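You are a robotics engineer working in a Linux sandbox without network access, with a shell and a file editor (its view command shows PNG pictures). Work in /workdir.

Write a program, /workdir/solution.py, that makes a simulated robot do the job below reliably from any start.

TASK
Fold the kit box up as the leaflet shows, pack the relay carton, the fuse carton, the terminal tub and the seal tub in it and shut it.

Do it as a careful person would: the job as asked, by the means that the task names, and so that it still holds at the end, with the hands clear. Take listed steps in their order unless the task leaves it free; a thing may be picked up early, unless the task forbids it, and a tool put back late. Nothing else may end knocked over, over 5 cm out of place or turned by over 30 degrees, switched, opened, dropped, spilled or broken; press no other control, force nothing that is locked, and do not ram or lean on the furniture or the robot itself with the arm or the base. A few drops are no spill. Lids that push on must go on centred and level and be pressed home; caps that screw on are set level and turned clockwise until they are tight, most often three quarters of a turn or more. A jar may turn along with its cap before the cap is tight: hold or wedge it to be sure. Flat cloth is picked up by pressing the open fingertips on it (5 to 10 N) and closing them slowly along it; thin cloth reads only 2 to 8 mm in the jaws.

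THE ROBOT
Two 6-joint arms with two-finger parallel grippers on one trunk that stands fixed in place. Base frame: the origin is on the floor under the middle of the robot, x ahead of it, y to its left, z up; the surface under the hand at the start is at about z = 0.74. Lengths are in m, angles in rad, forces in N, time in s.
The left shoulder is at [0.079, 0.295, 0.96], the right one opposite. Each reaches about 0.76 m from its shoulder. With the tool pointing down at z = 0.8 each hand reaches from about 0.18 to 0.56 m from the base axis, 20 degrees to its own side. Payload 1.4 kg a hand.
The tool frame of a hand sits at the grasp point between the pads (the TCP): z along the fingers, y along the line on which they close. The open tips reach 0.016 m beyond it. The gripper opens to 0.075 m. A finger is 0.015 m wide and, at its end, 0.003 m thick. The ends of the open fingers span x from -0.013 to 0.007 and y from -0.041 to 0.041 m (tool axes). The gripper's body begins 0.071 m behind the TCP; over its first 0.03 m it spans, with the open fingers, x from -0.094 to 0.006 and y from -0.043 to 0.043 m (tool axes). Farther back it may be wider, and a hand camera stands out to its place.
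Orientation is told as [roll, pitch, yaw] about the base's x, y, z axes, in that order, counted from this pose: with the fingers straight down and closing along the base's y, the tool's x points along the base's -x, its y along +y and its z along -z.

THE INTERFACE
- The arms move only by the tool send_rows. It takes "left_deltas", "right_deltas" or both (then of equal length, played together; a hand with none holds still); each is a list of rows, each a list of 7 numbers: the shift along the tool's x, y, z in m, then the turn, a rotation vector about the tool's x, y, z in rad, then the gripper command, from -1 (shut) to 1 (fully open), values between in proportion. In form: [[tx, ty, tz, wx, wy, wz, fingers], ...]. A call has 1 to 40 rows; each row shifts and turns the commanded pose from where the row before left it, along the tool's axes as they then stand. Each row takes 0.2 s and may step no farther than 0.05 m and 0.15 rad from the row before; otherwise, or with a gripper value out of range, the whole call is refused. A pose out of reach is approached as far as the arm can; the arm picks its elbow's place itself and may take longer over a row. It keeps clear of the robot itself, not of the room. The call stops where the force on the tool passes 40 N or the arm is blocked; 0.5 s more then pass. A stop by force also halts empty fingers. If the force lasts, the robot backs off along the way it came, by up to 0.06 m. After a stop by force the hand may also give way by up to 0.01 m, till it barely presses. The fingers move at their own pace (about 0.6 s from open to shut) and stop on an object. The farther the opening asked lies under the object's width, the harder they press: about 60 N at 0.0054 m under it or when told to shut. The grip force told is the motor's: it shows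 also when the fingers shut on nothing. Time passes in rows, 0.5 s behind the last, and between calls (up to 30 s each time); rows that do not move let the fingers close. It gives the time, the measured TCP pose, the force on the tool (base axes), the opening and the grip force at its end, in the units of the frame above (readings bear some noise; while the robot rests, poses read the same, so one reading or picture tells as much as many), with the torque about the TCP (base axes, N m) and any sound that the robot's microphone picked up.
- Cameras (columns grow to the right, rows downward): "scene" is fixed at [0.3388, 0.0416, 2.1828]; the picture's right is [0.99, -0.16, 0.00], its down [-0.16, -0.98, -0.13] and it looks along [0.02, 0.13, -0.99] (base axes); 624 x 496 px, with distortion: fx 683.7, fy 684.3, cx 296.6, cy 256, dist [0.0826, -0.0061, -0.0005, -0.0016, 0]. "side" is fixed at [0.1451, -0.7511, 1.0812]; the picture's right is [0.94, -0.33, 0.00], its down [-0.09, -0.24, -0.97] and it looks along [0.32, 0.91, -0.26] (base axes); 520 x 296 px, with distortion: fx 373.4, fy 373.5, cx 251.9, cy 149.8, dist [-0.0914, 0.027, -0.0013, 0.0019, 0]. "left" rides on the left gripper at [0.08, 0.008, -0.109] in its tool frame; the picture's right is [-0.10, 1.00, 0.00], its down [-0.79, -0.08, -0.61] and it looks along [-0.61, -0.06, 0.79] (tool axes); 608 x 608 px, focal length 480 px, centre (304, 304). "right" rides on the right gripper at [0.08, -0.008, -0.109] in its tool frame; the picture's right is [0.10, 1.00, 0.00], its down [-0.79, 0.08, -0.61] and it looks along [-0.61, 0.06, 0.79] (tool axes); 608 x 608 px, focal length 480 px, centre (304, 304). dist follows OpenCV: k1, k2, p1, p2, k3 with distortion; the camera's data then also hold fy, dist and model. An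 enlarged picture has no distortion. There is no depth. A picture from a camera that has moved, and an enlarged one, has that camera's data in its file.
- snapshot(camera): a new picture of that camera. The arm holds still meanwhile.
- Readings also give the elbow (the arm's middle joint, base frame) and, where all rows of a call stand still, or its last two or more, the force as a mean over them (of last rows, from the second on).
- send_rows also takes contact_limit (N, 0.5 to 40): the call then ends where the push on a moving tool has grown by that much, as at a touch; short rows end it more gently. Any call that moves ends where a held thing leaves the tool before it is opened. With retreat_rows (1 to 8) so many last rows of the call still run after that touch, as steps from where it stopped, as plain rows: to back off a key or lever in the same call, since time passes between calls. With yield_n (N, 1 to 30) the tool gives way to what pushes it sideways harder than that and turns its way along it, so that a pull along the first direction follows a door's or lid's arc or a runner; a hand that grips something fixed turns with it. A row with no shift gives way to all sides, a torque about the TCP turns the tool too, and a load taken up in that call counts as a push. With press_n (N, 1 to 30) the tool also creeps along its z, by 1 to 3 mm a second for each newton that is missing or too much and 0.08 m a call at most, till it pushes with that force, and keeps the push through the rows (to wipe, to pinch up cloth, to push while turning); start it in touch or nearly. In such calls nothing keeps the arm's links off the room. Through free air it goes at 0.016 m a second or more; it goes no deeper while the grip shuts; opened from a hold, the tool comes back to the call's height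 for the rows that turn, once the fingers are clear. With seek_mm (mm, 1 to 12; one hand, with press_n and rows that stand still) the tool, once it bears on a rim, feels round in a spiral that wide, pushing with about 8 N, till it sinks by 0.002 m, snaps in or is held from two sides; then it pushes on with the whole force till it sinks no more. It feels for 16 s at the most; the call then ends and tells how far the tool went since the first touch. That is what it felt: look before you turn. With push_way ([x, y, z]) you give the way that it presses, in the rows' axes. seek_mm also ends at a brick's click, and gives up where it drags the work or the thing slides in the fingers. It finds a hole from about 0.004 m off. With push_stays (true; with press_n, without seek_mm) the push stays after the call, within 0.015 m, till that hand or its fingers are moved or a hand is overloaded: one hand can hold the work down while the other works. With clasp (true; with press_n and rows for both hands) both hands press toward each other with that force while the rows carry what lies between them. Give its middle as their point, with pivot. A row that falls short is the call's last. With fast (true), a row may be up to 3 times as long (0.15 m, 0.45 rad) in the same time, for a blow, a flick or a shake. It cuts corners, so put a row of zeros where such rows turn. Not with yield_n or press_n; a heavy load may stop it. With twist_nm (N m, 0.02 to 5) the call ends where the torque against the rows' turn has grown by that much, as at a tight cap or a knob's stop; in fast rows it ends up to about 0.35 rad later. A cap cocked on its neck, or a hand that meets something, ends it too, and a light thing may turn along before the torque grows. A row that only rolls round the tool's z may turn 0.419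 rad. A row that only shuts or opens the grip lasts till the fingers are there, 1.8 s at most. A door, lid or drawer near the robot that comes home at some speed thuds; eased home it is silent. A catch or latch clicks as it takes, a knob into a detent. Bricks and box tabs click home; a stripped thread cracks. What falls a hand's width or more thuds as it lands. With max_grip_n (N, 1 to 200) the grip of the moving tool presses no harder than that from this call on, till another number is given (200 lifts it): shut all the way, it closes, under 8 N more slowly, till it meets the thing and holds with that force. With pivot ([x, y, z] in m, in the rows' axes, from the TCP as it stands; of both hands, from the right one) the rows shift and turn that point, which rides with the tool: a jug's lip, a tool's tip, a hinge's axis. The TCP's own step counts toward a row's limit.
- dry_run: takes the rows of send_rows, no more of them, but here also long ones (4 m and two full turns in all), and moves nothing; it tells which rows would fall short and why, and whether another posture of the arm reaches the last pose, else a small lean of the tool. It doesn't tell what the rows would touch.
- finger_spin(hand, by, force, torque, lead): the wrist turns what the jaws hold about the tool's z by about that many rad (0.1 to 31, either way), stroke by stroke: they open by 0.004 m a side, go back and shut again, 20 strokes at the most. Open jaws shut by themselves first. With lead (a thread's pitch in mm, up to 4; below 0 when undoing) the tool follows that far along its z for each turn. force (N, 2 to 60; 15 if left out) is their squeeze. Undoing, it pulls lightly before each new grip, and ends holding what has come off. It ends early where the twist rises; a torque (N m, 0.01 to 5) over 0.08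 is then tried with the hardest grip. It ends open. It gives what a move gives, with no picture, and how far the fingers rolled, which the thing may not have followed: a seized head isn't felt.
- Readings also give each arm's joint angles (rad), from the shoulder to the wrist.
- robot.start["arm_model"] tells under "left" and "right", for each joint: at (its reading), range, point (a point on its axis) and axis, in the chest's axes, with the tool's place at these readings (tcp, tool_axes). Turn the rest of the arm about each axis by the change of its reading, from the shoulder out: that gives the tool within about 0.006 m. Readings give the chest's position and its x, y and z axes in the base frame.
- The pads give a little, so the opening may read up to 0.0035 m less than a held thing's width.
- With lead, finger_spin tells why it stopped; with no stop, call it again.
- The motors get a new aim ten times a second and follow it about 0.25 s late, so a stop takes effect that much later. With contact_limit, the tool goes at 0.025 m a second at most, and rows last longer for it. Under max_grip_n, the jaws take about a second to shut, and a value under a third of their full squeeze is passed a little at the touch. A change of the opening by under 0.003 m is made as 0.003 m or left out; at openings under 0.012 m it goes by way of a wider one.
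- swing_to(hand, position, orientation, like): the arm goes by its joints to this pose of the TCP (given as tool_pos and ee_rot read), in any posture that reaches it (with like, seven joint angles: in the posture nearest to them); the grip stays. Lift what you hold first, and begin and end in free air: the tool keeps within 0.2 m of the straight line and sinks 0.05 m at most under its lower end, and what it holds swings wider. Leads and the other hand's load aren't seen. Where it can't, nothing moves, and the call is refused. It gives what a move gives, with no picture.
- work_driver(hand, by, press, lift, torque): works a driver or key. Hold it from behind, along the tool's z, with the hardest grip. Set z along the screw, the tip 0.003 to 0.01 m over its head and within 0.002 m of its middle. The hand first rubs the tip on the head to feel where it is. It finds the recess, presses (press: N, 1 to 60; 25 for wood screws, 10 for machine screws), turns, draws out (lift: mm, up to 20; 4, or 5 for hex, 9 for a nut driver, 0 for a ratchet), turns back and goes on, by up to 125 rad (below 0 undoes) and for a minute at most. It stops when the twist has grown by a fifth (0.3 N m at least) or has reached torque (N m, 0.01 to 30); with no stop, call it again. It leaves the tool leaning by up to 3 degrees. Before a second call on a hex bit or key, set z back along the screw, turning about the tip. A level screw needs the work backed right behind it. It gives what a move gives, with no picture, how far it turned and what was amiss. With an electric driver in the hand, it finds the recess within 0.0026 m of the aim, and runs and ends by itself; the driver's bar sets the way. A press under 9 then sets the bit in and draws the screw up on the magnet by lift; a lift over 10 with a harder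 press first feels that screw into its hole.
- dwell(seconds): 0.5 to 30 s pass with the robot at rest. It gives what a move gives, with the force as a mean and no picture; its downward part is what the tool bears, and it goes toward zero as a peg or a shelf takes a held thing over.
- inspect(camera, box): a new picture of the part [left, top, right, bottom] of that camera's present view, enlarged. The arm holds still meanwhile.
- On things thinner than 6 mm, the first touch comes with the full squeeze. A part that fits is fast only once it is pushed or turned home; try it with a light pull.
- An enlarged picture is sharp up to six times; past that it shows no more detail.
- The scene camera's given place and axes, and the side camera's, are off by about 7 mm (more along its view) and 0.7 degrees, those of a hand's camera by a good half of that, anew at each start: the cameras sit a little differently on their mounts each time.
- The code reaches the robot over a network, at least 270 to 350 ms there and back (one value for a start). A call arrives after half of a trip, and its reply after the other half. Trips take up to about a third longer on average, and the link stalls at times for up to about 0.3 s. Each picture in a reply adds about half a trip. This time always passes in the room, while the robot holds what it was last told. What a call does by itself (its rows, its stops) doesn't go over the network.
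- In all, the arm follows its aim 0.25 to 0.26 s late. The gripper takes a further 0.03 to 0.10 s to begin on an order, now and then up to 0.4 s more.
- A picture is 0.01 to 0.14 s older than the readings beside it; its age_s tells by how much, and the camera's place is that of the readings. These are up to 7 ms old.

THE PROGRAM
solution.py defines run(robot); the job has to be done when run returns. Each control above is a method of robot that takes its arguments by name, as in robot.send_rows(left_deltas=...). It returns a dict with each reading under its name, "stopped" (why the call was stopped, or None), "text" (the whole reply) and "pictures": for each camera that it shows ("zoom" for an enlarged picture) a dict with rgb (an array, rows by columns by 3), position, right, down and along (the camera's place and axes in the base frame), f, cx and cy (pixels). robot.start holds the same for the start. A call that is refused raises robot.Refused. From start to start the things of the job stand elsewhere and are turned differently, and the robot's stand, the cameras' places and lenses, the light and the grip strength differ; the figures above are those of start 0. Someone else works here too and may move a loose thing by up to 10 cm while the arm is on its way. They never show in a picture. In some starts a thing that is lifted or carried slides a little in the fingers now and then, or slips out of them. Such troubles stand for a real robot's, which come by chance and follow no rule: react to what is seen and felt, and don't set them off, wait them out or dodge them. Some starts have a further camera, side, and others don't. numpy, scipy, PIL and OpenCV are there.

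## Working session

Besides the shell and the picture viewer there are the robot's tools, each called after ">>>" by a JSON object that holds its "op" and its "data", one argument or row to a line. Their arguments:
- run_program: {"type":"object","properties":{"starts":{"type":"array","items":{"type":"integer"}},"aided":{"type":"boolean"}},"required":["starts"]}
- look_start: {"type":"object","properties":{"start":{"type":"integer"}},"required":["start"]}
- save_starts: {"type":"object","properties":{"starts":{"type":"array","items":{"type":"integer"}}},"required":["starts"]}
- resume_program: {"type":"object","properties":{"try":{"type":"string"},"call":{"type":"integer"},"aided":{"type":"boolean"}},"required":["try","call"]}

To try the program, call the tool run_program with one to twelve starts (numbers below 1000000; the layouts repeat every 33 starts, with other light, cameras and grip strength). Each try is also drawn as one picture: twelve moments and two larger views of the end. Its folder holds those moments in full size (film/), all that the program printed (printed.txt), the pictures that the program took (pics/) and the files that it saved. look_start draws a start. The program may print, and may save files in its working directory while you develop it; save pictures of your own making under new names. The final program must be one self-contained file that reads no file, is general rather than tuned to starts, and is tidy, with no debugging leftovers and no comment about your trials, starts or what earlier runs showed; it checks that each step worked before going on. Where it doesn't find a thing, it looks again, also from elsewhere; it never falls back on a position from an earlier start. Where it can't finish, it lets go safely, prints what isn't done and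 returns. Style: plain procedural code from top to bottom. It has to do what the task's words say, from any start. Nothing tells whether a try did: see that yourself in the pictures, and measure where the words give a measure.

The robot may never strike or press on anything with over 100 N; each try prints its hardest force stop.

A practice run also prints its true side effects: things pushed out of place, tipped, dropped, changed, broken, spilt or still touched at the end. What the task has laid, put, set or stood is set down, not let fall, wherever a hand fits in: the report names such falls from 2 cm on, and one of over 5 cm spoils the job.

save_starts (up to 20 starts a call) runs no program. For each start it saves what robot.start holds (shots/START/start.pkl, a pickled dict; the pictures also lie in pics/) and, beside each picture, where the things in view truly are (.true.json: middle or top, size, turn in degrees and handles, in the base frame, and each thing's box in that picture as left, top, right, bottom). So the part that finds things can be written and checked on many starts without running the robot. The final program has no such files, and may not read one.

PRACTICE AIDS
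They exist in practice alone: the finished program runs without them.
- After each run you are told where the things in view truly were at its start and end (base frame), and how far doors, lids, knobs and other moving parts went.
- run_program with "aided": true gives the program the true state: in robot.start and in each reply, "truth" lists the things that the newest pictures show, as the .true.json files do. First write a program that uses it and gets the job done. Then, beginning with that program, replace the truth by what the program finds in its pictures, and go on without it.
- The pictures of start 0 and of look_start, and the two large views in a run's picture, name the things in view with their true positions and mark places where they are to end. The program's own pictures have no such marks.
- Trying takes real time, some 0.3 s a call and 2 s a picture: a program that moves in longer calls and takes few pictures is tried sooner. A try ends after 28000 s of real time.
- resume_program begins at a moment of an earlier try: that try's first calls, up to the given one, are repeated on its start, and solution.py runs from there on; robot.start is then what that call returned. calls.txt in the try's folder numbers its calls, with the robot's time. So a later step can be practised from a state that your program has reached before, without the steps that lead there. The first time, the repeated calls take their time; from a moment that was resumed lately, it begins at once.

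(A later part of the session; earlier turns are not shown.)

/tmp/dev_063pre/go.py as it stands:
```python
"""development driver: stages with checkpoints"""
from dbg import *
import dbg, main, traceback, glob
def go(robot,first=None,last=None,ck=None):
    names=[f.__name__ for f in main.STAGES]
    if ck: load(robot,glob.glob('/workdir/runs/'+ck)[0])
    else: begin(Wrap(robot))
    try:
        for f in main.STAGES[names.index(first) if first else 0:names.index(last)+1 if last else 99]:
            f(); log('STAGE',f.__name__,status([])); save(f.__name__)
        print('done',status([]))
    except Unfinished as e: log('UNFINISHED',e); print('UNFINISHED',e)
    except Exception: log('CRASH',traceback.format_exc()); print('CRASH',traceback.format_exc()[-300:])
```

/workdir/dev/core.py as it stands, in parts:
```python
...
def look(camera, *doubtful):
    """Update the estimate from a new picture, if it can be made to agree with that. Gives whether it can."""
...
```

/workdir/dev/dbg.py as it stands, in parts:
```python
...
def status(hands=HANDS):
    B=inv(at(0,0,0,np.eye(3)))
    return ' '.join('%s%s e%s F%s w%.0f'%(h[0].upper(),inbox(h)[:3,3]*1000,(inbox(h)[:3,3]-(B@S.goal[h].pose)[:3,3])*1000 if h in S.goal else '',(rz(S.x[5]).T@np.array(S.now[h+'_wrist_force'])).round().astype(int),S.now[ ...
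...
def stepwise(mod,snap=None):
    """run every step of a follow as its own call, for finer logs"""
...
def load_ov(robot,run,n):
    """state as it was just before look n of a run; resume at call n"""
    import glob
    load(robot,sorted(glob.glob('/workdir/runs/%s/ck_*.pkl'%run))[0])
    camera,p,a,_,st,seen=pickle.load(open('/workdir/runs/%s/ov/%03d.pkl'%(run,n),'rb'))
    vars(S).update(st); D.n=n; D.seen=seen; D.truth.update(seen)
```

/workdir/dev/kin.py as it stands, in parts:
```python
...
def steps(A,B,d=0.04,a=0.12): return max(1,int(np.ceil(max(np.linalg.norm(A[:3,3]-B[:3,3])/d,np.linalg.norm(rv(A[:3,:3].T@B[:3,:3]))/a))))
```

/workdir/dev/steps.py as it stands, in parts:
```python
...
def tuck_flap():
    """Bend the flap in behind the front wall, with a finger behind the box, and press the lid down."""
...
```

```bash
cd /workdir; sed -n '700,954p' dev/core.py
```

```text
        seen = np.array([left + xs[ys < ys.min() + 4].mean(), top + ys.min()])
        H = np.zeros((2, len(S.x)))
        H[:, ARM[hand]][:, LENS] = np.stack([(pixel(lens + 1e-5 * e) - pixel(lens)) / 1e-5 for e in np.eye(6)], 1)
        rows.append(H / 0.6)
        residual.append((seen - pixel(lens)) / 0.6)
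    H, residual = np.vstack(rows), np.concatenate(residual)
    if residual @ np.linalg.solve(H @ S.P @ H.T + np.eye(4), residual) > 25:
        return False
    fuse(H, residual)
    return True


# ---------------------------------------------------------------- moving

def told_pose(reply, hand):
    return frame(Rotation.from_euler('xyz', reply[hand + '_ee_rot']).as_matrix() @ DOWN, reply[hand + '_tool_pos'])


def note(reply):
    """Take over the readings of a reply."""
    if 'left_tool_pos' not in reply:
        return
    S.now = reply
    S.heard += reply.get('heard') or ''
    for hand in HANDS:
        q = ik(hand, told_pose(reply, hand))
        moved = q - S.q[hand]
        S.q[hand] = q
        S.slack[hand] = np.clip(S.slack[hand] + moved / PLAY, -1, 1)
        keep = np.exp(-abs(moved).sum() / 0.5)
        i = np.arange(len(S.x))[ARM[hand]][WANDER]
        S.x[i] *= keep
        S.P[i, :] *= keep
        S.P[:, i] *= keep
        S.P[i, i] += (1 - keep ** 2) * WANDER_SIGMA ** 2


def begin(robot):
    S.robot, S.now, S.scene = robot, robot.start, robot.start['pictures']['scene']
    S.rng, S.cast, S.heard = np.random.default_rng(0), {}, ''
    S.items, S.stand, S.edge = {}, frame(p=(9, 0, TABLE)), 0
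    S.calibrated = {hand: False for hand in HANDS}
    S.aim = {hand: told_pose(robot.start, hand) for hand in HANDS}
    S.q = {hand: ik(hand, S.aim[hand]) for hand in HANDS}
    S.slack = {hand: np.zeros(6) for hand in HANDS}
    S.goal, S.width, S.adrift = {}, {hand: 75 for hand in HANDS}, set()
    start_estimate()


def play(aims, rest=0, **options):
    """Send each hand through its list of (commanded tool pose, opening)."""
    tracks = {hand: [] for hand in aims}
    count = max(len(steps) for steps in aims.values())
    steps = {hand: [(S.aim[hand], 0)] + aims[hand] + aims[hand][-1:] * (count - len(aims[hand])) for hand in aims}
    for k in range(count):
        gaps = [apart(steps[hand][k][0], steps[hand][k + 1][0]) for hand in aims]
        n = int(max(max(d / 0.048, a / 0.14) for d, a in gaps)) + 1
        for hand in aims:
            (A, _), (B, width) = steps[hand][k:k + 2]
            tracks[hand] += [(between(A, B, (i + 1) / n), width) for i in range(n)]
    tracks = {hand: track + track[-1:] * rest for hand, track in tracks.items()}
    for first in range(0, len(next(iter(tracks.values()))), 40):
        rows = {}
        for hand, track in tracks.items():
            rows[hand + '_deltas'] = []
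            for M, width in track[first:first + 40]:
                D = inv(S.aim[hand]) @ M
                rows[hand + '_deltas'].append([float(v) for v in (*D[:3, 3], *rotvec(D[:3, :3]), width / 37.5 - 1)])
                S.aim[hand], S.width[hand] = M, width
        reply = S.robot.send_rows(**rows, **options)
        note(reply)
        for hand, track in tracks.items():
            lag = ik(hand, S.aim[hand]) - S.q[hand]
            way = np.array([ik(hand, M) for M, _ in track[first:first + 40]])
            S.slack[hand] = np.where(np.ptp(way, axis=0) > 0.03, np.clip(lag / FRICTION_LAG * 2, -1, 1), S.slack[hand])
        stopped = reply['stopped'] or ''
        left_over = {hand: [(S.aim[hand], S.width[hand])] for hand in HANDS}
        for hand in HANDS:
            if stopped or hand + ' hand out of reach' in reply['text']:
                S.aim[hand] = told_pose(reply, hand)
                S.adrift.add(hand)
        if 'left the tool' in stopped:
            row = first + int(re.search(r'row (\d+)', stopped).group(1))
            left_over.update({hand: track[row - 1:] for hand, track in tracks.items()})
            return play(left_over, **options)
        if stopped or 'out of reach' in reply['text']:
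            S.goal = {hand: goal for hand, goal in S.goal.items() if hand not in aims and not stopped}
            if stopped:
                raise Lost(stopped)
            return


def anchor(hand):
    """A stop leaves the commanded pose in doubt; in free air, command it afresh."""
    if hand in S.adrift:
        R, position = S.aim[hand][:3, :3], S.aim[hand][:3, 3]
        with contextlib.suppress(S.robot.Refused):
            note(S.robot.swing_to(hand=hand, position=position.tolist(), like=S.now[hand + '_joint angles'],
                                  orientation=Rotation.from_matrix(R @ DOWN).as_euler('xyz').tolist()))
            S.adrift.remove(hand)


Step = collections.namedtuple('Step', 'pose width force', defaults=[np.zeros(3)])


def present(hand):
    return S.goal.get(hand, Step(tip(hand), S.width[hand]))


def follow(paths, speed=0.15, turn=0.6, rest=1, **options):
    """Lead the fingertips along straight lines through the given steps, making up for the joints' friction and give."""
    count = max(len(path) for path in paths.values())
    corners = {hand: [present(hand)] + path + path[-1:] * (count - len(path)) for hand, path in paths.items()}
    dense = {hand: [] for hand in paths}
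    for k in range(count):
        seconds = 0
        for A, B in (c[k:k + 2] for c in corners.values()):
            far, angle = apart(A.pose, B.pose)
            seconds = max(seconds, far / speed, angle / turn, np.linalg.norm(B.force - A.force) / 20,
                          abs(B.width - A.width) / 100)
        n = int(seconds / 0.2) + 1
        for hand, c in corners.items():
            A, B = c[k:k + 2]
            dense[hand] += [Step(between(A.pose, B.pose, s), A.width + s * (B.width - A.width), A.force + s * (B.force - A.force))
                            for s in np.arange(1, n + 1) / n]
    aims = {}
    for hand, path in dense.items():
        before, lead, aims[hand] = joints_for(hand, corners[hand][0].pose), S.slack[hand].copy(), []
        for step in path:
            q = joints_for(hand, step.pose)
            lead = np.clip(lead + (q - before) / 0.002, -1, 1)
            give = push_torques(hand, q, step.force) / STIFFNESS
            aims[hand].append((fk(hand, q + give + lead * (FRICTION_LAG + S.x[ARM[hand]][SLACK])), np.clip(step.width, 0, 75)))
            before = q
        S.goal[hand] = path[-1]
    play(aims, rest, **options)


def astray(hand):
    """How far the fingertips are from their goal."""
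    return apart(tip(hand), present(hand).pose)[0]


def settle(hands, tolerance, rounds):
    """Nudge the joints until the fingertips rest at their goals."""
    for _ in range(rounds):
        aims = {}
        for hand in hands:
            if astray(hand) > tolerance:
                need = joints_for(hand, present(hand).pose, S.slack[hand]) - S.q[hand]
                lag = ik(hand, S.aim[hand]) - S.q[hand]
                way = np.sign(need)
                unstick = np.clip(0.8 * FRICTION_LAG - way * lag, 0, 1.6 * FRICTION_LAG) + (1 - way * S.slack[hand]) * S.x[ARM[hand]][SLACK]
                aims[hand] = [(fk(hand, S.q[hand] + lag + need + way * unstick * (abs(need) > 0.0015)), S.width[hand])]
        if aims:
            play(aims, 1)


def set_grip(hand, width, **options):
    S.goal[hand] = present(hand)._replace(width=width)
    play({hand: [(S.aim[hand], width)]}, **options)


def attitude(camera, lean_to=0.0, lean=0.0):
    """Fingers down with the hand camera towards one bearing, then the hand leant towards another (degrees)."""
    axis = np.array([-np.sin(lean_to * DEG), np.cos(lean_to * DEG), 0])
    return rotmat(axis * lean * DEG) @ rz((camera - 180) * DEG) @ DOWN


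def place_of(x, y, yaw):
    return frame(rz(yaw * DEG), [x, y, TABLE])


def yaw_of(place):
    return np.arctan2(place[1, 0], place[0, 0]) / DEG


def box_place():
    return place_of(S.x[0], S.x[1], S.x[5] / DEG)


def at(x, y, z, R):
    """A fingertip pose over the box: mm in the box's axes, z above the bench."""
    return box_place() @ frame(R, np.array([x, y, z]) * MM)


def hand_points(M, width):
    """Points spread over the gripper with its fingertips at M."""
    shares = np.array([0, 0.25, 0.5])[:, None, None, None]
    lumps = [(part[None] + shares * (part[:, None] - part[None])).reshape(-1, 3) for part in gripper_parts(width * MM)]
    return apply(M @ inv(TIP), np.vstack(lumps))


def room_gap(points):
    """How far these points stay from the leaflet's stand and from the robot's body."""
    body = np.hypot(np.maximum(points[:, 0] - 0.16, 0), np.maximum(points[:, 2] - 0.87, 0))
    return min(stand_gaps(points).min(), body.min())


def joint_room(hand, M):
    """How far (rad) the arm is from its nearest limit with the fingertips at M."""
    q = joints_for(hand, M)
    return min((q - Q_LOW).min(), (Q_HIGH - q).min(), q[2] + 1.05)


def travel(hand, *goals, speed=0.18):
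    """Go along straight lines, turning the hand the way round that the wrist allows."""
    path, before = [], present(hand)
    for goal in goals:
        A, B = joints_for(hand, before.pose), joints_for(hand, goal.pose)
        for s in (1 / 3, 2 / 3) if abs(A - B).max() > 1 else ():
            halfway = frame(fk(hand, A + s * (B - A))[:3, :3], between(before.pose, goal.pose, s)[:3, 3])
            path.append(Step(halfway, before.width + s * (goal.width - before.width)))
        path.append(goal)
        before = goal
    follow({hand: path}, speed, 0.7)


def withdraw(*hands):
    """Take hands back to the robot, out of the way and out of the view from above."""
    for hand in hands:
        goal = frame(attitude(-SIGN[hand] * 110), [0.2, -SIGN[hand] * 0.31, TABLE + 0.18])
        M, width, _ = present(hand)
        raised = shifted(M, UP * max(TABLE + 0.1 - M[2, 3], 0))
        while joint_room(hand, raised) < 0 and apart(raised, M)[0] < 0.12:
            raised = shifted(raised, 0.01 * unit(SHOULDER[hand] - raised[:3, 3]))
        if apart(M, goal)[0] > 0.01:
            travel(hand, Step(raised, width), Step(goal, 75), speed=0.22)
        anchor(hand)


def release(*hands):
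    """Take the force off hands, lower what they carry till it rests, open their fingers and back them off a little."""
    S.goal.clear()
    for hand in hands:
        M, width = tip(hand), S.now[hand + '_gripper_width'] / MM
        if S.width[hand] == 0 and width > 15:
            with contextlib.suppress(Lost):
                follow({hand: [Step(shifted(M, UP * (TABLE + 0.004 - M[2, 3])), 0)]}, contact_limit=10)
        follow({hand: [Step(tip(hand), S.width[hand])]})
    for hand in hands:
        M, width = tip(hand), max(S.now[hand + '_gripper_width'] / MM + 10, 20)
        set_grip(hand, min(width, 75), rest=3, max_grip_n=200)
        follow({hand: [Step(M @ frame(p=(0, 0, -0.035)), width)]}, 0.08)


def look_out(hand, point):
    """A picture of the bench about a point from a hand's camera."""
    out = (point - SHOULDER[hand]) * [1, 1, 0]
    place = SHOULDER[hand] + unit(out) * np.clip(np.linalg.norm(out) - 0.04, 0.2, 0.4)
    M = frame(attitude(np.arctan2(-out[1], -out[0]) / DEG), [place[0], place[1], TABLE + 0.17])
    while stand_gaps(hand_points(M, 75)).min() < 0.04:
        M = shifted(M, -0.01 * unit(out))
    travel(hand, Step(M, 75), speed=0.22)
    return take(hand)
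```

```bash
cd /workdir; cat dev/dbg.py | sed -n 1,111p; ls runs/076_start65 | head -30
```

```text
"""development wrapper: logging, overlays, checkpoints"""
import pickle,os,time,json,sys
import core
from core import *
np.set_printoptions(precision=1,suppress=True,linewidth=190)
TRUE={'rside':'right side','lside':'left side','rfe':'right front ear','lfe':'left front ear','rbe':'right back ear','lbe':'left back ear','front':'front wall','top':'wall top','inner':'inner wall','back':'back wall','lid':'lid','rwing':'right lid wing','lwing':'left lid wing','flap':'lid flap'}
D=types.SimpleNamespace(strict=False,n=0,truth={},seen={},f=None,t0=time.time())
def log(*a):
    if D.f is None: D.f=open('log.txt','a')
    print('[%d]'%D.n,*a,file=D.f); D.f.flush()
class Wrap:
    def __init__(s,r): s.r=r; s.start=r.start; s.Refused=r.Refused; s.see(r.start)
    def see(s,r):
        D.seen={t['name']:t for t in r.get('truth',[])} or D.seen; D.truth.update(D.seen)
    def __getattr__(s,k):
        def f(**kw):
            D.n+=1
            r=getattr(s.r,k)(**kw); s.see(r)
            if r.get('stopped'): log('STOPPED',r['stopped'])
            ex=[l for l in r['text'].split('\n') if not l.startswith(('clock','stops so far','stopped in row','left_','right_','chest','left joints','right joints'))]
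            if ex and k not in('inspect','snapshot','dry_run'): log('TEXT',str(ex)[:220])
            if k=='send_rows' and 'out of reach' in r['text'] and D.strict: raise SystemExit('short')
            return r
        return f
def tang(): return {n:D.seen['kit box '+m]['now'] for n,m in TRUE.items() if 'kit box '+m in D.seen}
def tbox():
    b=D.truth.get('kit box'); return (b['centre'],b['yaw'],b['tilt']) if b else None
def inbox(h): return inv(at(0,0,0,np.eye(3)))@tip(h)
def show(tag='',hands=HANDS):
    log(tag,*['%s %s F%s'%(h[0],inbox(h)[:3,3]*1000,np.array(S.now[h+'_wrist_force'])) for h in hands],' '.join('%s=%.0f'%kv for kv in tang().items() if abs(kv[1])>=1),tbox())
def overlay(camera,p,x=None,k=1,edges=True):
    x=S.x if x is None else x
    im=p['rgb'][:,:,::-1].copy(); C=camera_pose(camera,p,x); F=panel_frames(box_pose(x),x[FOLDS])
    if k!=1: im=cv2.resize(im,None,fx=k,fy=k,interpolation=cv2.INTER_CUBIC)
    for i,o in enumerate(OUTLINES):
        P=apply(F[i],np.c_[o,np.zeros(len(o))])
        if ((P-C[:3,3])@C[:3,2]).min()>0.01: cv2.polylines(im,[np.round(((project(p,C,P)+0.5)*k-0.5)*16).astype(np.int32)],True,(0,255,255),1,cv2.LINE_AA,4)
    if edges:
        for u in card_edges(camera,p,C)[0]: im[int((u[1]+.5)*k),int((u[0]+.5)*k)]=(255,0,255)
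    for h in HANDS:
        for s in(-1,1):
            u=project(p,C,apply(tip(h),[0.0055,s*(S.now[h+'_gripper_width']/2+.001),0])); cv2.circle(im,tuple(int(v) for v in np.clip((u+.5)*k,-999,9999)),2,(0,0,255),-1)
    return im
def state(): return {k:v for k,v in vars(S).items() if k!='robot'}
core.checkpoint=lambda n:save(n)
_absorb=core.absorb; _look=core.look; _take=core.take; _close=core.take_close
def keep(f):
    def g(*a): D.pic=f(*a); D.before=pickle.dumps({k:v for k,v in state().items() if k not in('scene','now','spots')}); return D.pic
    return g
core.take=take=keep(_take); core.take_close=take_close=keep(_close)
def look_(camera,*a):
    os.makedirs('ov',exist_ok=True); t0={h:inbox(h)[:3,3] for h in HANDS}; t=time.process_time(); S.last_fit=(0,0,0)
    ok=_look(camera,*a); ta=tang(); p=D.pic; t=time.process_time()-t
    st=pickle.loads(D.before); st['now']={k:v for k,v in S.now.items() if k!='pictures'}
    pickle.dump((camera,p,a,{},st,dict(D.seen)),open('ov/%03d.pkl'%D.n,'wb'))
    log('look',camera,ok,'fit %.2f n%d r%.0f'%S.last_fit,'c%.0f'%contradiction(S.x,*evidence(camera,p)),*[(inbox(h)[:3,3]-t0[h])*1000 for h in HANDS if h==camera],'box',S.x[:2]*1000,'%.1f'%(S.x[5]/DEG),tboxs()," ".join('%s=%.0f/%s'%(n,fold(n),'%.0f'%ta[n] if n in ta else '?') for n in NAMES[1:] if abs(fold(n))>1.5 or abs(ta.get(n,0))>1.5))
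    cv2.imwrite('ov/%03d.jpg'%D.n,overlay(camera,p)); return ok
core.look=look=look_
_note=core.note
def note_(r):
    _note(r)
    if 'left_tool_pos' in r:
        with open('lag.pkl','ab') as f: pickle.dump((D.n,dict(S.aim),dict(S.q),{k:v for k,v in r.items() if k.startswith(('left_','right_','clock'))}),f)
core.note=note=note_
def save(name):
    pickle.dump((D.n,state(),D.truth),open('ck_%s.pkl'%name,'wb')); log('CHECKPOINT',name,'call',D.n,'clock',S.now['clock'],'real %.0f'%(time.time()-D.t0))
def load(robot,path):
    D.n,st,D.truth=pickle.load(open(path,'rb')); S.adrift=set(HANDS); vars(S).update(st); S.robot=Wrap(robot)
    if 'grip' in st and 'width' not in st:
        S.width={h:(g+1)*37.5 for h,g in S.grip.items()}; S.goal={h:Step(M,S.width[h],st.get('push',{}).get(h,np.zeros(3))) for h,M in S.goal.items()}
def use_truth(doubt=1.0):
    for n,a in tang().items(): expect(n,a,doubt)
def lean_of(h):
    z=-inbox(h)[:3,2]; return np.array([np.arctan2(z[0],z[2]),np.arctan2(z[1],z[2])])/DEG
def status(hands=HANDS):
    B=inv(at(0,0,0,np.eye(3)))
    return ' '.join('%s%s e%s F%s w%.0f'%(h[0].upper(),inbox(h)[:3,3]*1000,(inbox(h)[:3,3]-(B@S.goal[h].pose)[:3,3])*1000 if h in S.goal else '',(rz(S.x[5]).T@np.array(S.now[h+'_wrist_force'])).round().astype(int),S.now[h+'_gripper_width']*1000) for h in hands)+' | '+' '.join('%s=%.0f'%kv for kv in tang().items() if abs(kv[1])>=1)+' '+tboxs()
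def tboxs():
    b=tbox(); return '(%.0f %.0f %.0f y%.0f t%.0f)'%(*(np.array(b[0])*1000),b[1],b[2]) if b else ''
_follow=core.follow
def follow_(paths,*a,**kw):
    r=_follow(paths,*a,**kw); log(sys._getframe(1).f_code.co_name,status(paths)); return r
core.follow=follow=follow_
def peek(tag=''):
    p=take_close(apply(box_pose(),[0,0.03,0.03]),0.2); cv2.imwrite('peek%03d.jpg'%D.n,p['rgb'][:,:,::-1]); log('peek',tag,status([]))

core.trace=lambda tag: log(tag,status([]),'t%.0f real %.0f'%(S.now['clock'],time.time()-D.t0))
def stepwise(mod,snap=None):
    """run every step of a follow as its own call, for finer logs"""
    def f(paths,*a,**kw):
        n=max(map(len,paths.values())); name=sys._getframe(1).f_code.co_name
        for k in range(n):
            r=_follow({h:[p[min(k,len(p)-1)]] for h,p in paths.items()},*a,**kw); log(name,k,status(paths))
        if snap: cv2.imwrite('side%03d.jpg'%D.n,take(snap)['rgb'][:,:,::-1])
        return r
    mod.follow=f
def report(name,f):
    t=D.truth.get(name)
    log('ITEM',name,None if f is None else '%s y%.0f %s m%.1f'%(f.centre*1000,f.yaw/DEG,f.size,f.misfit),'true',t and (t['centre'],t['yaw'],t['tilt']))
core.report=report

_settle=core.settle
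def settle_(hands,*a,**kw):
    r=_settle(hands,*a,**kw); log('settle',status(hands)); return r
core.settle=settle=settle_
def load_ov(robot,run,n):
    """state as it was just before look n of a run; resume at call n"""
    import glob
    load(robot,sorted(glob.glob('/workdir/runs/%s/ck_*.pkl'%run))[0])
    camera,p,a,_,st,seen=pickle.load(open('/workdir/runs/%s/ov/%03d.pkl'%(run,n),'rb'))
    vars(S).update(st); D.n=n; D.seen=seen; D.truth.update(seen)
calls.txt
ck_close_box.pkl
ck_close_front.pkl
ck_fold_lid.pkl
ck_fold_sides.pkl
ck_look_round.pkl
ck_make_ready.pkl
ck_pack_all.pkl
ck_stand_lid.pkl
film.png
lag.pkl
log.txt
ov
printed.txt
solution.py
```

```bash
cd /workdir; for s in 65 61; do echo == $s; sed -n '/BEGIN shutting/,$p' runs/076_start$s/log.txt | cut -c1-260 | tail -24; grep CHECKPOINT runs/076_start$s/log.txt | tail -2; done
```

```text
== 65
[496] look left True fit 0.98 n118 r10 c0 [1.  2.5 0.5] box [377.6   3.2] -93.2 (384 3 741 y-94 t0) rside=89/88 lside=89/? rfe=90/90 lfe=90/90 rbe=90/90 lbe=87/? front=90/89 top=82/80 inner=95/99 back=90/? lid=64/62 rwing=100/98 lwing=98/? flap=75/69
[497] tuck_flap R[63.  -1.3 81.5] e[ 3.  -6.3 -6.6] F[-1  3  0] w0 | rside=88 rfe=90 lfe=90 rbe=90 front=89 top=80 inner=99 lid=65 rwing=98 flap=69 (384 3 741 y-94 t0)
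[499] settle R[58.1  8.5 90.5] e[-1.9  3.5  2.4] F[-1  0 -2] w0 | rside=88 rfe=90 lfe=90 rbe=90 front=89 top=80 inner=99 lid=55 rwing=98 flap=69 (384 3 741 y-94 t0)
[500] tuck_flap L[-19.7 -36.7 100.6] e[ 0.3 -1.  -1.5] F[0 0 2] w46 | rside=88 lfe=90 rbe=90 front=89 top=80 inner=99 lid=55 rwing=98 lwing=98 flap=69 (384 3 741 y-94 t0)
[501] tuck_flap L[-20.1 -41.6  84.9] e[-0.1 -0.9 -2.1] F[2 4 1] w43 | rside=88 lfe=90 rbe=90 front=89 top=80 inner=99 lid=63 rwing=98 lwing=98 flap=70 (384 3 741 y-94 t0)
[502] tuck_flap R[-8.1 86.8  9.9] e[-0.1 -1.2 -0.1] F[ 1 -4  2] w0 | lfe=90 rbe=90 lbe=90 front=89 top=80 inner=99 back=91 lid=63 lwing=98 flap=70 (384 3 741 y-94 t0)
[503] tuck_flap R[-7.6 74.2  5.8] e[ 0.4 -0.8 -4.2] F[-1  5 -2] w0 | lfe=90 rbe=90 lbe=90 front=89 top=80 inner=99 back=91 lid=63 lwing=98 flap=70 (384 3 741 y-94 t0)
[504] tuck_flap L[-20.1 -30.5  65.2] e[-0.1 11.5  9.3] F[-1 -1  3] w29 R[-6.5 71.9  5.5] e[ 1.5 -3.1 -4.5] F[ 0  5 -2] w0 | lfe=90 rbe=89 lbe=89 front=89 top=80 inner=99 back=87 lid=74 lwing=98 flap=126 (383 3 741 y-94 t0)
[505] tuck_flap L[-21.2 -45.9  46.3] e[-1.2  1.3  0. ] F[0 0 8] w32 R[-7.3 87.9  8.2] e[ 0.7 -0.1 -1.8] F[ 1 -8  2] w0 | lfe=90 rbe=90 lbe=90 front=89 top=80 inner=99 back=90 lid=89 lwing=98 flap=91 (382 3 741 y-94 t0)
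[506] wait  | lfe=90 rbe=90 lbe=90 front=89 top=80 inner=99 back=90 lid=89 lwing=98 flap=91 (382 3 741 y-94 t0) t1158 real 1762
[507] tuck_flap L[-20.7 -38.7  85.2] e[-0.7 -1.3 -2.5] F[ 0 -1 -1] w32 R[61.2 91.1 54.6] e[ 1.2 -0.9 -5.4] F[-1  5 -1] w0 | lfe=90 rbe=89 front=89 top=80 inner=99 back=87 lid=89 rwing=98 lwing=98 flap=89 (382 3 741 y-94 t0)
[508] lift_hand R[60.8 91.3 79.2] e[ 0.8 -0.7 -5.8] F[ 0 -4 -2] w0 | lside=89 lfe=90 rbe=89 front=89 top=80 inner=99 back=87 lid=89 lwing=98 flap=89 (382 3 741 y-94 t0)
[509] travel R[170.   -0.3  83.1] e[ 0.  -0.3 -1.9] F[-1  4  1] w0 | rside=89 lside=89 lfe=90 front=89 top=80 inner=99 lid=89 rwing=98 lwing=98 flap=89 (382 3 741 y-94 t0)
[510] tuck_flap L[-131.4  -21.6   83.3] e[-1.4 -1.6 -1.7] F[ 2  3 -1] w75 | rside=89 lside=89 rfe=90 lfe=90 rbe=89 lbe=89 top=80 lid=89 rwing=98 lwing=98 (382 3 741 y-94 t0)
[511] look left True fit 0.87 n338 r8 c0 [1.1 0.1 2. ] box [377.5   3.8] -93.6 (382 3 741 y-94 t0) rside=89/89 lside=89/89 rfe=90/90 lfe=90/90 rbe=90/89 lbe=87/89 front=90/? top=81/80 inner=95/? back=87/? lid=89/89 rwing=100/98 lwing=98/98 flap=86/?
[512] lift_hand L[-130.3  -21.4   85.2] e[-1.  -0.7  0.2] F[1 1 0] w75 | rside=89 lside=89 rfe=90 lfe=90 rbe=89 lbe=89 top=80 lid=89 rwing=98 lwing=98 (382 3 741 y-94 t0)
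[513] travel L[-169.9   -2.2   82.1] e[ 0.1 -2.2 -2.9] F[ 1 -3  1] w0 | rside=89 lside=89 rfe=90 lfe=90 rbe=89 lbe=89 top=80 lid=89 rwing=98 lwing=98 (382 3 741 y-94 t0)
[514] lift_hand R[171.9   0.8  83.2] e[ 1.3 -0.7 -1.8] F[-1  2 -1] w0 | rside=89 lside=89 rfe=90 lfe=90 rbe=89 lbe=89 top=80 lid=89 rwing=98 lwing=98 (382 3 741 y-94 t0)
[515] travel R[171.3  -0.1  82.6] e[ 1.3 -0.1 -2.4] F[ 0  3 -2] w0 | rside=89 lside=89 rfe=90 lfe=90 rbe=89 lbe=89 top=80 lid=89 rwing=98 lwing=98 (382 3 741 y-94 t0)
[516] look scene True fit 0.88 n235 r16 c0 box [375.4   3.3] -94.0 (382 3 741 y-94 t0) rside=89/89 lside=89/89 rfe=90/90 lfe=90/90 rbe=90/89 lbe=87/89 front=90/? top=81/80 inner=95/? back=88/? lid=88/89 rwing=100/98 lwing=98/98 flap=86/?
[517] travel L[-292.2 -196.4  179.7] e[ 1.7 -0.2 -0.3] F[0 2 1] w75 | rside=89 rfe=90 rbe=89 front=89 top=80 inner=99 back=87 lid=89 rwing=98 flap=89 (382 3 741 y-94 t0)
[518] travel R[ 325.2 -153.1  179.7] e[ 0.6  0.3 -0.3] F[-2  2  0] w75 | rside=89 lside=89 rfe=90 lfe=90 front=89 top=80 inner=99 rwing=98 lwing=98 flap=89 (382 3 741 y-94 t0)
[518] STAGE close_box  | rside=89 lside=89 rfe=90 lfe=90 front=89 top=80 inner=99 rwing=98 lwing=98 flap=89 (382 3 741 y-94 t0)
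[518] CHECKPOINT close_box call 518 clock 1183.7 real 1786
[478] CHECKPOINT pack_all call 478 clock 1087.0 real 1649
[518] CHECKPOINT close_box call 518 clock 1183.7 real 1786
== 61
[501] look left True fit 0.95 n182 r10 c0 [2.1 1.7 1.3] box [385.3   2.8] -94.0 (384 6 741 y-94 t0) rside=90/88 lside=91/? rfe=90/90 lfe=90/90 rbe=88/90 lbe=91/? front=89/89 top=83/80 inner=95/99 back=90/? lid=62/62 rwing=97/97 lwing=97/? flap=70/68
[502] tuck_flap R[61.5 -1.1 81.1] e[ 1.5 -6.1 -7. ] F[ 0  2 -1] w0 | rside=88 rfe=90 lfe=90 rbe=90 front=89 top=80 inner=99 lid=65 rwing=97 flap=68 (384 6 741 y-94 t0)
[503] settle R[60.4  2.9 87.4] e[ 0.4 -2.1 -0.7] F[ 0  0 -1] w0 | rside=88 rfe=90 lfe=90 rbe=90 front=89 top=80 inner=99 lid=60 rwing=97 flap=68 (384 6 741 y-94 t0)
[504] tuck_flap L[-19.4 -36.3  99.5] e[ 0.6 -0.6 -2.5] F[0 0 1] w45 | rside=88 rfe=90 rbe=90 front=89 top=80 inner=99 lid=59 rwing=97 lwing=96 flap=68 (384 6 741 y-94 t0)
[505] tuck_flap L[-21.7 -42.3  83.6] e[-1.7 -1.6 -3.4] F[2 4 0] w45 | rside=88 lfe=90 rbe=90 front=89 top=80 inner=99 lid=65 rwing=97 lwing=96 flap=70 (384 6 741 y-94 t0)
[506] tuck_flap R[-10.2  86.5   8.6] e[-2.2 -1.5 -1.4] F[ 2 -5  1] w0 | lfe=90 rbe=90 lbe=90 front=89 top=80 inner=99 back=90 lid=65 lwing=96 flap=70 (384 6 741 y-94 t0)
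[507] tuck_flap R[-8.4 73.2  5.4] e[-0.4 -1.8 -4.6] F[-1  5 -1] w0 | lfe=90 rbe=90 lbe=90 front=89 top=80 inner=99 back=90 lid=65 lwing=96 flap=70 (384 6 741 y-94 t0)
[508] tuck_flap L[-22.9 -40.3  56.2] e[-2.9  1.8  0.2] F[-1 -3  2] w29 R[-8.1 72.8  4.6] e[-0.1 -2.2 -5.4] F[-1  2  0] w0 | lfe=90 rbe=89 lbe=90 front=89 top=80 inner=99 back=87 lid=85 lwing=96 flap=109 (384 6 741 y-94 t0)
[509] tuck_flap L[-22.1 -44.3  46.8] e[-2.1  2.9  0.5] F[-1 -2  7] w32 R[-8.9 86.9  8.2] e[-0.9 -1.1 -1.8] F[ 2 -7  2] w0 | lfe=90 rbe=90 lbe=90 front=90 top=80 inner=99 back=87 lid=93 lwing=96 flap=86 (384 6 741 y-94 t0)
[510] wait  | lfe=90 rbe=90 lbe=90 front=90 top=80 inner=99 back=87 lid=93 lwing=96 flap=86 (384 6 741 y-94 t0) t1198 real 1779
[511] tuck_flap L[-20.5 -37.7  85. ] e[-0.5 -0.3 -2.6] F[ 1  0 -2] w32 R[59.8 90.5 55.6] e[-0.2 -1.5 -4.4] F[-1  4 -1] w0 | lfe=90 rbe=90 front=89 top=80 inner=99 back=87 lid=93 rwing=97 lwing=96 flap=86 (384 6 741 y-94 t0)
[512] lift_hand R[60.  89.9 80.7] e[ 0.  -2.1 -4.3] F[-2  2 -2] w0 | lside=89 lfe=90 rbe=90 front=89 top=80 inner=99 back=87 lid=93 lwing=96 flap=86 (384 6 741 y-94 t0)
[513] travel R[169.6  -1.5  82.9] e[-0.4 -1.5 -2.1] F[-1  4 -1] w0 | rside=89 lside=89 rfe=90 lfe=90 front=89 top=80 inner=99 lid=93 lwing=96 flap=86 (384 6 741 y-94 t0)
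[514] tuck_flap L[-133.   -20.2   84.6] e[-3.  -0.2 -0.4] F[2 4 0] w75 | rside=89 lside=89 rfe=90 lfe=90 rbe=90 lbe=90 top=80 lid=93 rwing=97 lwing=96 (384 6 741 y-94 t0)
[515] look left True fit 0.77 n233 r7 c0 [2.1 1.6 0.6] box [384.7   4.6] -94.0 (384 6 741 y-94 t0) rside=90/89 lside=91/89 rfe=90/90 lfe=90/90 rbe=88/90 lbe=91/90 front=89/? top=83/80 inner=95/? back=88/? lid=92/93 rwing=97/97 lwing=97/96 flap=86/?
[516] lift_hand L[-129.   -19.2   84.8] e[-0.8 -0.  -0.2] F[0 0 0] w75 | rside=89 lside=89 rfe=90 lfe=90 rbe=90 lbe=90 top=80 lid=93 rwing=97 lwing=96 (384 6 741 y-94 t0)
[517] travel L[-170.6   -0.7   83.9] e[-0.6 -0.7 -1.1] F[-1 -4  0] w0 | rside=89 lside=89 rfe=90 lfe=90 rbe=90 lbe=90 top=80 lid=93 rwing=97 lwing=96 (384 6 741 y-94 t0)
[518] lift_hand R[172.4  -1.8  83.1] e[ 0.6 -2.3 -1.9] F[ 0  0 -2] w0 | rside=89 lside=89 rfe=90 lfe=90 rbe=90 lbe=90 top=80 lid=93 rwing=97 lwing=96 (384 6 741 y-94 t0)
[519] travel R[170.   -2.4  83.4] e[-0.  -2.4 -1.6] F[ 0 -1 -2] w0 | rside=89 lside=89 rfe=90 lfe=90 rbe=90 lbe=90 top=80 lid=93 rwing=97 lwing=96 (384 6 741 y-94 t0)
[520] look scene True fit 0.81 n301 r16 c0 box [383.2   5.2] -94.1 (384 6 741 y-94 t0) rside=90/89 lside=91/89 rfe=90/90 lfe=90/90 rbe=88/90 lbe=91/90 front=89/? top=83/80 inner=95/? back=89/? lid=91/93 rwing=97/97 lwing=97/96 flap=86/?
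[521] travel L[-291.7 -203.   179.3] e[-0.7  1.5 -0.7] F[-1  3  2] w75 | rside=89 rfe=90 rbe=90 front=89 top=80 inner=99 back=87 lid=93 rwing=97 flap=86 (384 6 741 y-94 t0)
[522] travel R[ 326.5 -162.2  180.4] e[-0.9 -2.   0.4] F[-2  2  2] w75 | rside=89 lside=89 rfe=90 lfe=90 front=89 top=80 inner=99 rwing=97 lwing=96 flap=86 (384 6 741 y-94 t0)
[522] STAGE close_box  | rside=89 lside=89 rfe=90 lfe=90 front=89 top=80 inner=99 rwing=97 lwing=96 flap=86 (384 6 741 y-94 t0)
[522] CHECKPOINT close_box call 522 clock 1225.0 real 1802
[483] CHECKPOINT pack_all call 483 clock 1125.9 real 1661
[522] CHECKPOINT close_box call 522 clock 1225.0 real 1802
```

```bash
cd /workdir; cat > /tmp/t.py <<'E'
import glob,re
for d in sorted(glob.glob('runs/07[016]_*')):
    L=open(d+'/log.txt').read().split('\n')
    T=[l for l in L if re.match(r'\[\d+\] tuck_flap',l)]
    if len(T)<8: continue
    def g(l,k):
        m=re.search(r' %s=(\d+)'%k,l.split('|')[-1]); return m.group(1) if m else '?'
    e=lambda l:re.search(r'e(\[.*?\])',l).group(1)
    T=T[-9:]
    print(d[5:],'| pre',e(T[2]),g(T[2],'lid'),g(T[2],'flap'),'| tuck',e(T[5]),g(T[5],'back'),g(T[5],'lid'),g(T[5],'flap'),'| press',g(T[6],'back'),g(T[6],'lid'),g(T[6],'flap'),'| off',g(T[7],'back'),g(T[7],'lid'),g(T[7],'flap'),'w',g(T[7],'lwing'),g(T[7],'rwing'))
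E
python /tmp/t.py; sed -n '/^def raise_lid/,/^def on_lid/p' dev/steps.py
```

```text
070_start11 | pre [-3.2 -0.5 -0.8] 64 71 | tuck [-4.9  3.1  0.9] 87 83 110 | press 88 92 88 | off 88 92 88 w 96 98
070_start13 | pre [-0.4 -0.3 -1.4] 64 73 | tuck [-2.3  2.9  1.3] 87 84 112 | press 87 92 87 | off 87 92 87 w 98 96
070_start15 | pre [-0.8 -1.5 -3.2] 65 71 | tuck [-2.4  2.9 -0.3] 87 85 109 | press 87 93 87 | off 87 93 86 w 97 98
070_start16 | pre [ 0.2 -1.9 -0.5] 63 72 | tuck [0.  3.9 3.7] 86 83 110 | press 88 92 88 | off 88 92 88 w 95 97
070_start3 | pre [-0.5 -2.2 -0.8] 64 69 | tuck [-1.7  2.3  2. ] 87 83 109 | press 87 92 88 | off 87 92 87 w 98 99
070_start4 | pre [ 0.2 -1.8 -1.8] 64 70 | tuck [-0.   9.3  8.1] 87 77 123 | press 90 90 90 | off 87 90 88 w 98 91
070_start5 | pre [-1.9 -0.2 -1.8] 64 71 | tuck [-2.8  4.9  1.8] 87 83 112 | press 87 92 87 | off 87 92 87 w 98 97
070_start9 | pre [-2.8 -1.7 -0.6] 63 72 | tuck [-3.4  3.7  2.1] 86 84 110 | press 87 92 87 | off 87 92 87 w 97 96
071_start35 | pre [ 0.4 -1.7 -1.5] 65 70 | tuck [-2.1  4.   2.9] 86 84 110 | press 87 92 87 | off 87 92 87 w 97 98
071_start41 | pre [-2.5 -0.7 -1.3] 64 69 | tuck [-2.2  4.3  3.3] 87 82 112 | press 88 91 88 | off 88 92 88 w ? 95
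071_start43 | pre [-1.6 -1.3 -1.7] 64 72 | tuck [0.8 8.8 7.3] 87 78 122 | press 89 91 89 | off 87 92 88 w 97 99
071_start45 | pre [ 0.9 -2.1 -1.9] 64 69 | tuck [-1.   2.8  0.1] 87 84 111 | press 87 94 85 | off 87 95 85 w 98 95
071_start50 | pre [-1.3 -1.6 -3. ] 64 70 | tuck [-0.6 10.1  8.2] 86 77 125 | press 90 90 90 | off 87 90 88 w 98 96
071_start51 | pre [-1.5 -1.3 -2.1] 64 68 | tuck [-4.   1.8 -1.3] 87 85 109 | press 87 92 87 | off 87 92 87 w 95 97
071_start60 | pre [-1.2 -0.9 -3.5] 66 73 | tuck [-2.7  1.9 -0.8] 87 86 109 | press 88 93 87 | off 87 93 87 w 98 99
071_start63 | pre [-1.5 -1.6 -1.8] 64 68 | tuck [-2.9  5.5  2.5] 87 81 113 | press 87 92 88 | off 87 92 87 w 98 97
071_start7 | pre [-1.  -2.1 -3.8] 66 70 | tuck [-4.7  2.7 -0.5] 86 86 108 | press 87 92 87 | off 87 92 87 w 87 92
076_start52 | pre [-0.1 -0.7 -2.1] 64 70 | tuck [-1.9  7.5  3.8] 87 79 118 | press 89 90 89 | off 87 91 88 w 96 93
076_start53 | pre [-0.8 -1.7 -0.4] 64 69 | tuck [-2.5  2.8  1.8] 87 84 110 | press 88 92 88 | off 88 92 88 w 94 98
076_start54 | pre [-2.8 -1.7 -3.2] 65 69 | tuck [-5.9  1.5 -0.5] 86 86 108 | press 87 93 87 | off 87 93 86 w 96 98
076_start56 | pre [-1.  -0.5  0. ] 63 69 | tuck [-3.3  4.8  1.9] 86 84 111 | press 87 92 87 | off 87 92 87 w 98 94
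076_start58 | pre [-2.5 -2.4 -0.9] 64 69 | tuck [-4.1  1.9  0.2] 87 86 110 | press 87 93 86 | off 87 93 86 w 98 96
076_start61 | pre [-1.7 -1.6 -3.4] 65 70 | tuck [-2.9  1.8  0.2] 87 85 109 | press 87 93 86 | off 87 93 86 w 96 97
076_start62 | pre [-0.9 -1.1 -3.4] 64 69 | tuck [-2.7  2.9 -0.4] 87 85 106 | press 87 92 87 | off 87 92 87 w 97 95
076_start64 | pre [-2.9 -1.5 -1.8] 64 70 | tuck [-4.9  3.4  1.5] 87 84 109 | press 88 92 88 | off 87 92 88 w 98 96
076_start65 | pre [-0.1 -0.9 -2.1] 63 70 | tuck [-0.1 11.5  9.3] 87 74 126 | press 90 89 91 | off 87 89 89 w 98 98
076_start93 | pre [-1.  -1.5 -1.8] 64 72 | tuck [-2.   4.4  0.9] 86 83 116 | press 87 93 87 | off 87 93 86 w ? 98
def raise_lid(place):
    def under(back=0, lid=0, out=0, push=0):
        angle = back + lid
        point, _ = on_blank('lid', (96 + out, np.interp(angle, (30, 90), (168, 196)), -1.5), back=back, lid=lid)
        point += [0, 7 * sin(angle), -18 * max(cos(angle), 0)]
        point[2] = max(point[2], 4)
        return step('right', point, stance2(-90, 52, 12), 0, force=(0, -push * sin(angle), push * cos(angle)))
    take_wall('left')
    follow({'left': [on_wall('left', 57, 0)]}, 0.05)
    shift_box('left', place)
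    slip_under('right', under(out=45), under())
    follow({'left': [on_wall('left', 26, 0)]}, 0.05)
    set_grip('left', 30)
    follow({'left': [on_wall('left', 70, 30)]})
    hold_floor('left', 32, -12, 18, stance2(20, 26, 14), False)
    follow({'right': [under(b, 5, 0, f) for b, f in ((10, 3), (20, 3), (35, 2), (50, 1.5), (65, 1.5), (80, 1.5), (92, 2))]}, 0.05)
    follow({'right': [under(91, a, 0, f) for a, f in ((15, 4), (28, 4), (40, 3))]}, 0.05)
    wait(10)
    follow({'right': [under(b, a) for b, a in ((75, 30), (60, 24), (45, 15))] + [under(42, 12, 45)]}, 0.06)
    expect('back', 48, 6)
    expect('lid', 20, 6)


def sloped(slope):
    """The folds of back wall and lid when the lid is drawn from its rest to this slope."""
    extra = slope - fold('back') - fold('lid')
    return {'back': fold('back') + 0.6 * extra, 'lid': fold('lid') + 0.4 * extra}


def take_lid(hand, name, place, bearing, upright=86):
    """Put the open jaws about a panel of the leaning lid, draw the lid upright with them and shut them."""
    def P(slope, width, back_off=0):
        there, held = (pinch(hand, name, place, bearing, 1, width, **sloped(s), **{name: 0}).pose for s in (slope, upright))
        R = rz(-SIGN[hand] * 0.45 * (upright - slope) * DEG) @ held[:3, :3]
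        return Step(frame(R, there[:3, 3] - back_off * MM * R[:, 2]), width)
    leaning = fold('back') + fold('lid')
    follow({hand: [P(leaning - 2, 60, 55)]})
    look_before(hand)
    follow({hand: [P(leaning - 2, 60), P((leaning + upright) / 2, 44), P(upright, 16)]}, 0.07)
    set_grip(hand, 0)
    for panel, degrees in sloped(upright).items():
        expect(panel, degrees, 2)


def on_wing(hand, wing, width=0, back_off=0):
    return pinch(hand, 'rwing', (100, 176), 204, 1, width, back_off, **sloped(86), rwing=wing)


def on_flap(hand, width=0, back_off=0, flap=0, slope=86, place=(52, 220), bearing=215):
    return pinch(hand, 'flap', place, bearing, 1, width, back_off, **sloped(slope), flap=flap)


def astride(hand, x, front, width, push=0):
    """The jaws astride the upright lid's side edge, the front pad this far before the lid."""
    middle, _ = on_blank('lid', (x, 164, front - width / 2), **sloped(86))
    there = posed(hand, middle, np.eye(3), width, (-push, 0, 0))
    return there._replace(pose=frame(on_wing(hand, 0).pose[:3, :3], there.pose[:3, 3]))


def twist_wing(hand, last=113):
    """Pinch a wing and twist it inward as far as the hand can."""
    follow({hand: [on_wing(hand, 0, 40, 45), on_wing(hand, 0, 40), on_wing(hand, 0, 14)]}, 0.08)
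    set_grip(hand, 0)
    follow({hand: [on_wing(hand, a) for a in np.linspace(0, last, 9)]}, 0.05, 0.4, rest=15)
    follow({hand: [on_wing(hand, a) for a in (96, 80, 64)]}, 0.05, 0.4)
    set_grip(hand, 24)
    follow({hand: [on_wing(hand, 64, 24, 36), on_wing(hand, 34, 30, 38), astride(hand, 130, 22, 38)]}, 0.08)


def lay_wing_over(hand):
    """Slide the jaws over the lid's edge, so that they lay the wing over against the lid. Gives whether they get there."""
    follow({hand: [astride(hand, 130, 22, 38), astride(hand, 104, 22, 38)]}, 0.08)
    settle([hand], 0.0015, 3)
    follow({hand: [astride(hand, 92, 22, 38), astride(hand, 79, 22, 38, 1.5)]}, 0.03)
    follow({hand: [astride(hand, 70, 22, 30, 2), astride(hand, 50, 22, 26, 2.5)]}, 0.03, rest=2)
    there = reached(hand)[0] < 68
    if there:
        settle([hand], 0.004, 2)
        follow({hand: [astride(hand, 48, 11, 12.5, 1)]}, 0.03)
        wait(5)
    follow({hand: [astride(hand, 50, 38, 42), astride(hand, 100, 38, 56), astride(hand, 132, 38, 56)]}, 0.05)
    return there


def fold_wing(hand):
    name = hand[0] + 'wing'
    twist_wing(hand)
    for _ in range(3):
        there = lay_wing_over(hand)
        expect(name, 92, 5)
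        look('scene', name)
        if there and fold(name) > 82:
            return


def hand_over_flap(hand, back_off, **grasp):
    follow({hand: [on_flap(hand, 30, back_off, **grasp), on_flap(hand, 30, 0, **grasp), on_flap(hand, 14, 0, **grasp)]}, 0.08)
    set_grip(hand, 0)
    set_grip(OTHER[hand], 30)
    follow({OTHER[hand]: [on_flap(OTHER[hand], 30, 70)]}, 0.08)


def fold_flap(hand, last=120):
    def P(flap, slope, width=0, back_off=0):
        return on_flap(hand, width, back_off, flap, slope, (50, 257), 229)
    follow({hand: [P(a, np.interp(a, (0, 20, 120), (86, 80, 41))) for a in np.linspace(0, last, 12)]}, 0.05, 0.4)
    wait(8)
    follow({hand: [P(last * 0.8, 54), P(last * 0.58, 64)]}, 0.05, 0.4)
    set_grip(hand, 18)
    follow({hand: [P(last * 0.58, 64, 18, 50)]}, 0.06)
    expect('flap', 0.58 * last, 8)
    expect('back', 41, 6)
    expect('lid', 20, 6)


def fold_wings_and_flap():
    hold_floor('left', 32, -12, 18, stance2(20, 26, 14))
    take_lid('right', 'flap', (52, 220), 215)
    lift_hand('left')
    follow({'left': [step('left', (170, 0, 100), (-60, 0, 40))]})
    fold_wing('left')
    hand_over_flap('left', 62)
    fold_wing('right')
    hand_over_flap('right', 38, place=(50, 257), bearing=229)
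    follow({'left': [step('left', (170, 0, 120), (-20, 0, 40))]})
    hold_floor('left', 36, -12, 18, stance2(20, 27, 14), False)
    fold_flap('right')


def on_lid(hand, back, lid, push=0, x=60, along=75, clear=0):
```

```bash
cd /workdir
cat > solution.py <<'E'
import sys; sys.path.insert(0,'/workdir/dev')
from go import *
import steps
def run(robot):
    load_ov(robot,'076_start65',496)
    core.look('left','lid')
    stepwise(steps)
    steps.tuck_flap()
    print(status([]))
E
sed -n 1,60p dev/steps.py
```

```text
import core
from core import *


def step(hand, place, stance, width=0, pad=None, force=(0, 0, 0)):
    """A step in the box's axes (mm, degrees, N) as told for the right hand; the left hand's is its mirror image.

    With pad (a bearing), the place is not the middle between the tips but the tip of the finger on that side.
    """
    R = attitude(*stance)
    aside = 0 if pad is None else np.sign(R[:, 1] @ [cos(pad), sin(pad), 0]) * width / 2
    place = np.array(place) - aside * R[:, 1]
    mirror = np.diag([SIGN[hand], 1, 1])
    return Step(at(*mirror @ place, mirror @ R @ np.diag([1, SIGN[hand], 1])), width, rz(S.x[5]) @ mirror @ force)


def wait(seconds):
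    note(S.robot.dwell(seconds=seconds))
    core.trace('wait')  #dev


def work(hand, goal, way, pushes, lag):
    """Go to a step, pushing harder and harder one way while the fingertips lag (mm). Gives whether they get there."""
    way = rz(S.x[5]) @ way
    for extra in pushes:
        follow({hand: [goal._replace(force=goal.force + extra * way)]}, 0.04, rest=2)
        if (goal.pose - tip(hand))[:3, 3] @ way < lag * MM:
            return True
    return False


def stance2(camera, sideways, back):
    """A stance from a lean to the hand's own side and a lean toward the front of the box."""
    return camera, np.arctan2(-back, sideways) / DEG, np.hypot(sideways, back)


def hold_floor(hand, x, y, press=16, stance=(-90, 0, 28), check=True):
    high = max(18, (present(hand).pose[2, 3] - TABLE) / MM)
    follow({hand: [step(hand, (x, y, z), stance) for z in (high, 18)]})
    if check:
        look_before(hand)
    follow({hand: [step(hand, (x, y, 3), stance, force=(0, 0, -f)) for f in (0, press)]}, 0.04)


def lift_hand(hand, z=85):
    M, width, _ = present(hand)
    follow({hand: [Step(M, width), Step(shifted(M, UP * max(TABLE + z * MM - M[2, 3], 0)), width)]})


def stand_by(hand):
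    lift_hand(hand)
    travel(hand, step(hand, (170, 0, 85), (-90, 0, 15)))
    anchor(hand)


def edge_point(radius, angle, bite, lean):
    """Distance out and height of a fingertip whose pad bears on the edge of a flap (mm)."""
    slope = min(lean, 90 - angle)
    return (radius * cos(angle) + 1.5 * sin(angle) - bite * sin(slope),
            1.5 + radius * sin(angle) - 1.5 * cos(angle) - bite * cos(slope))
```

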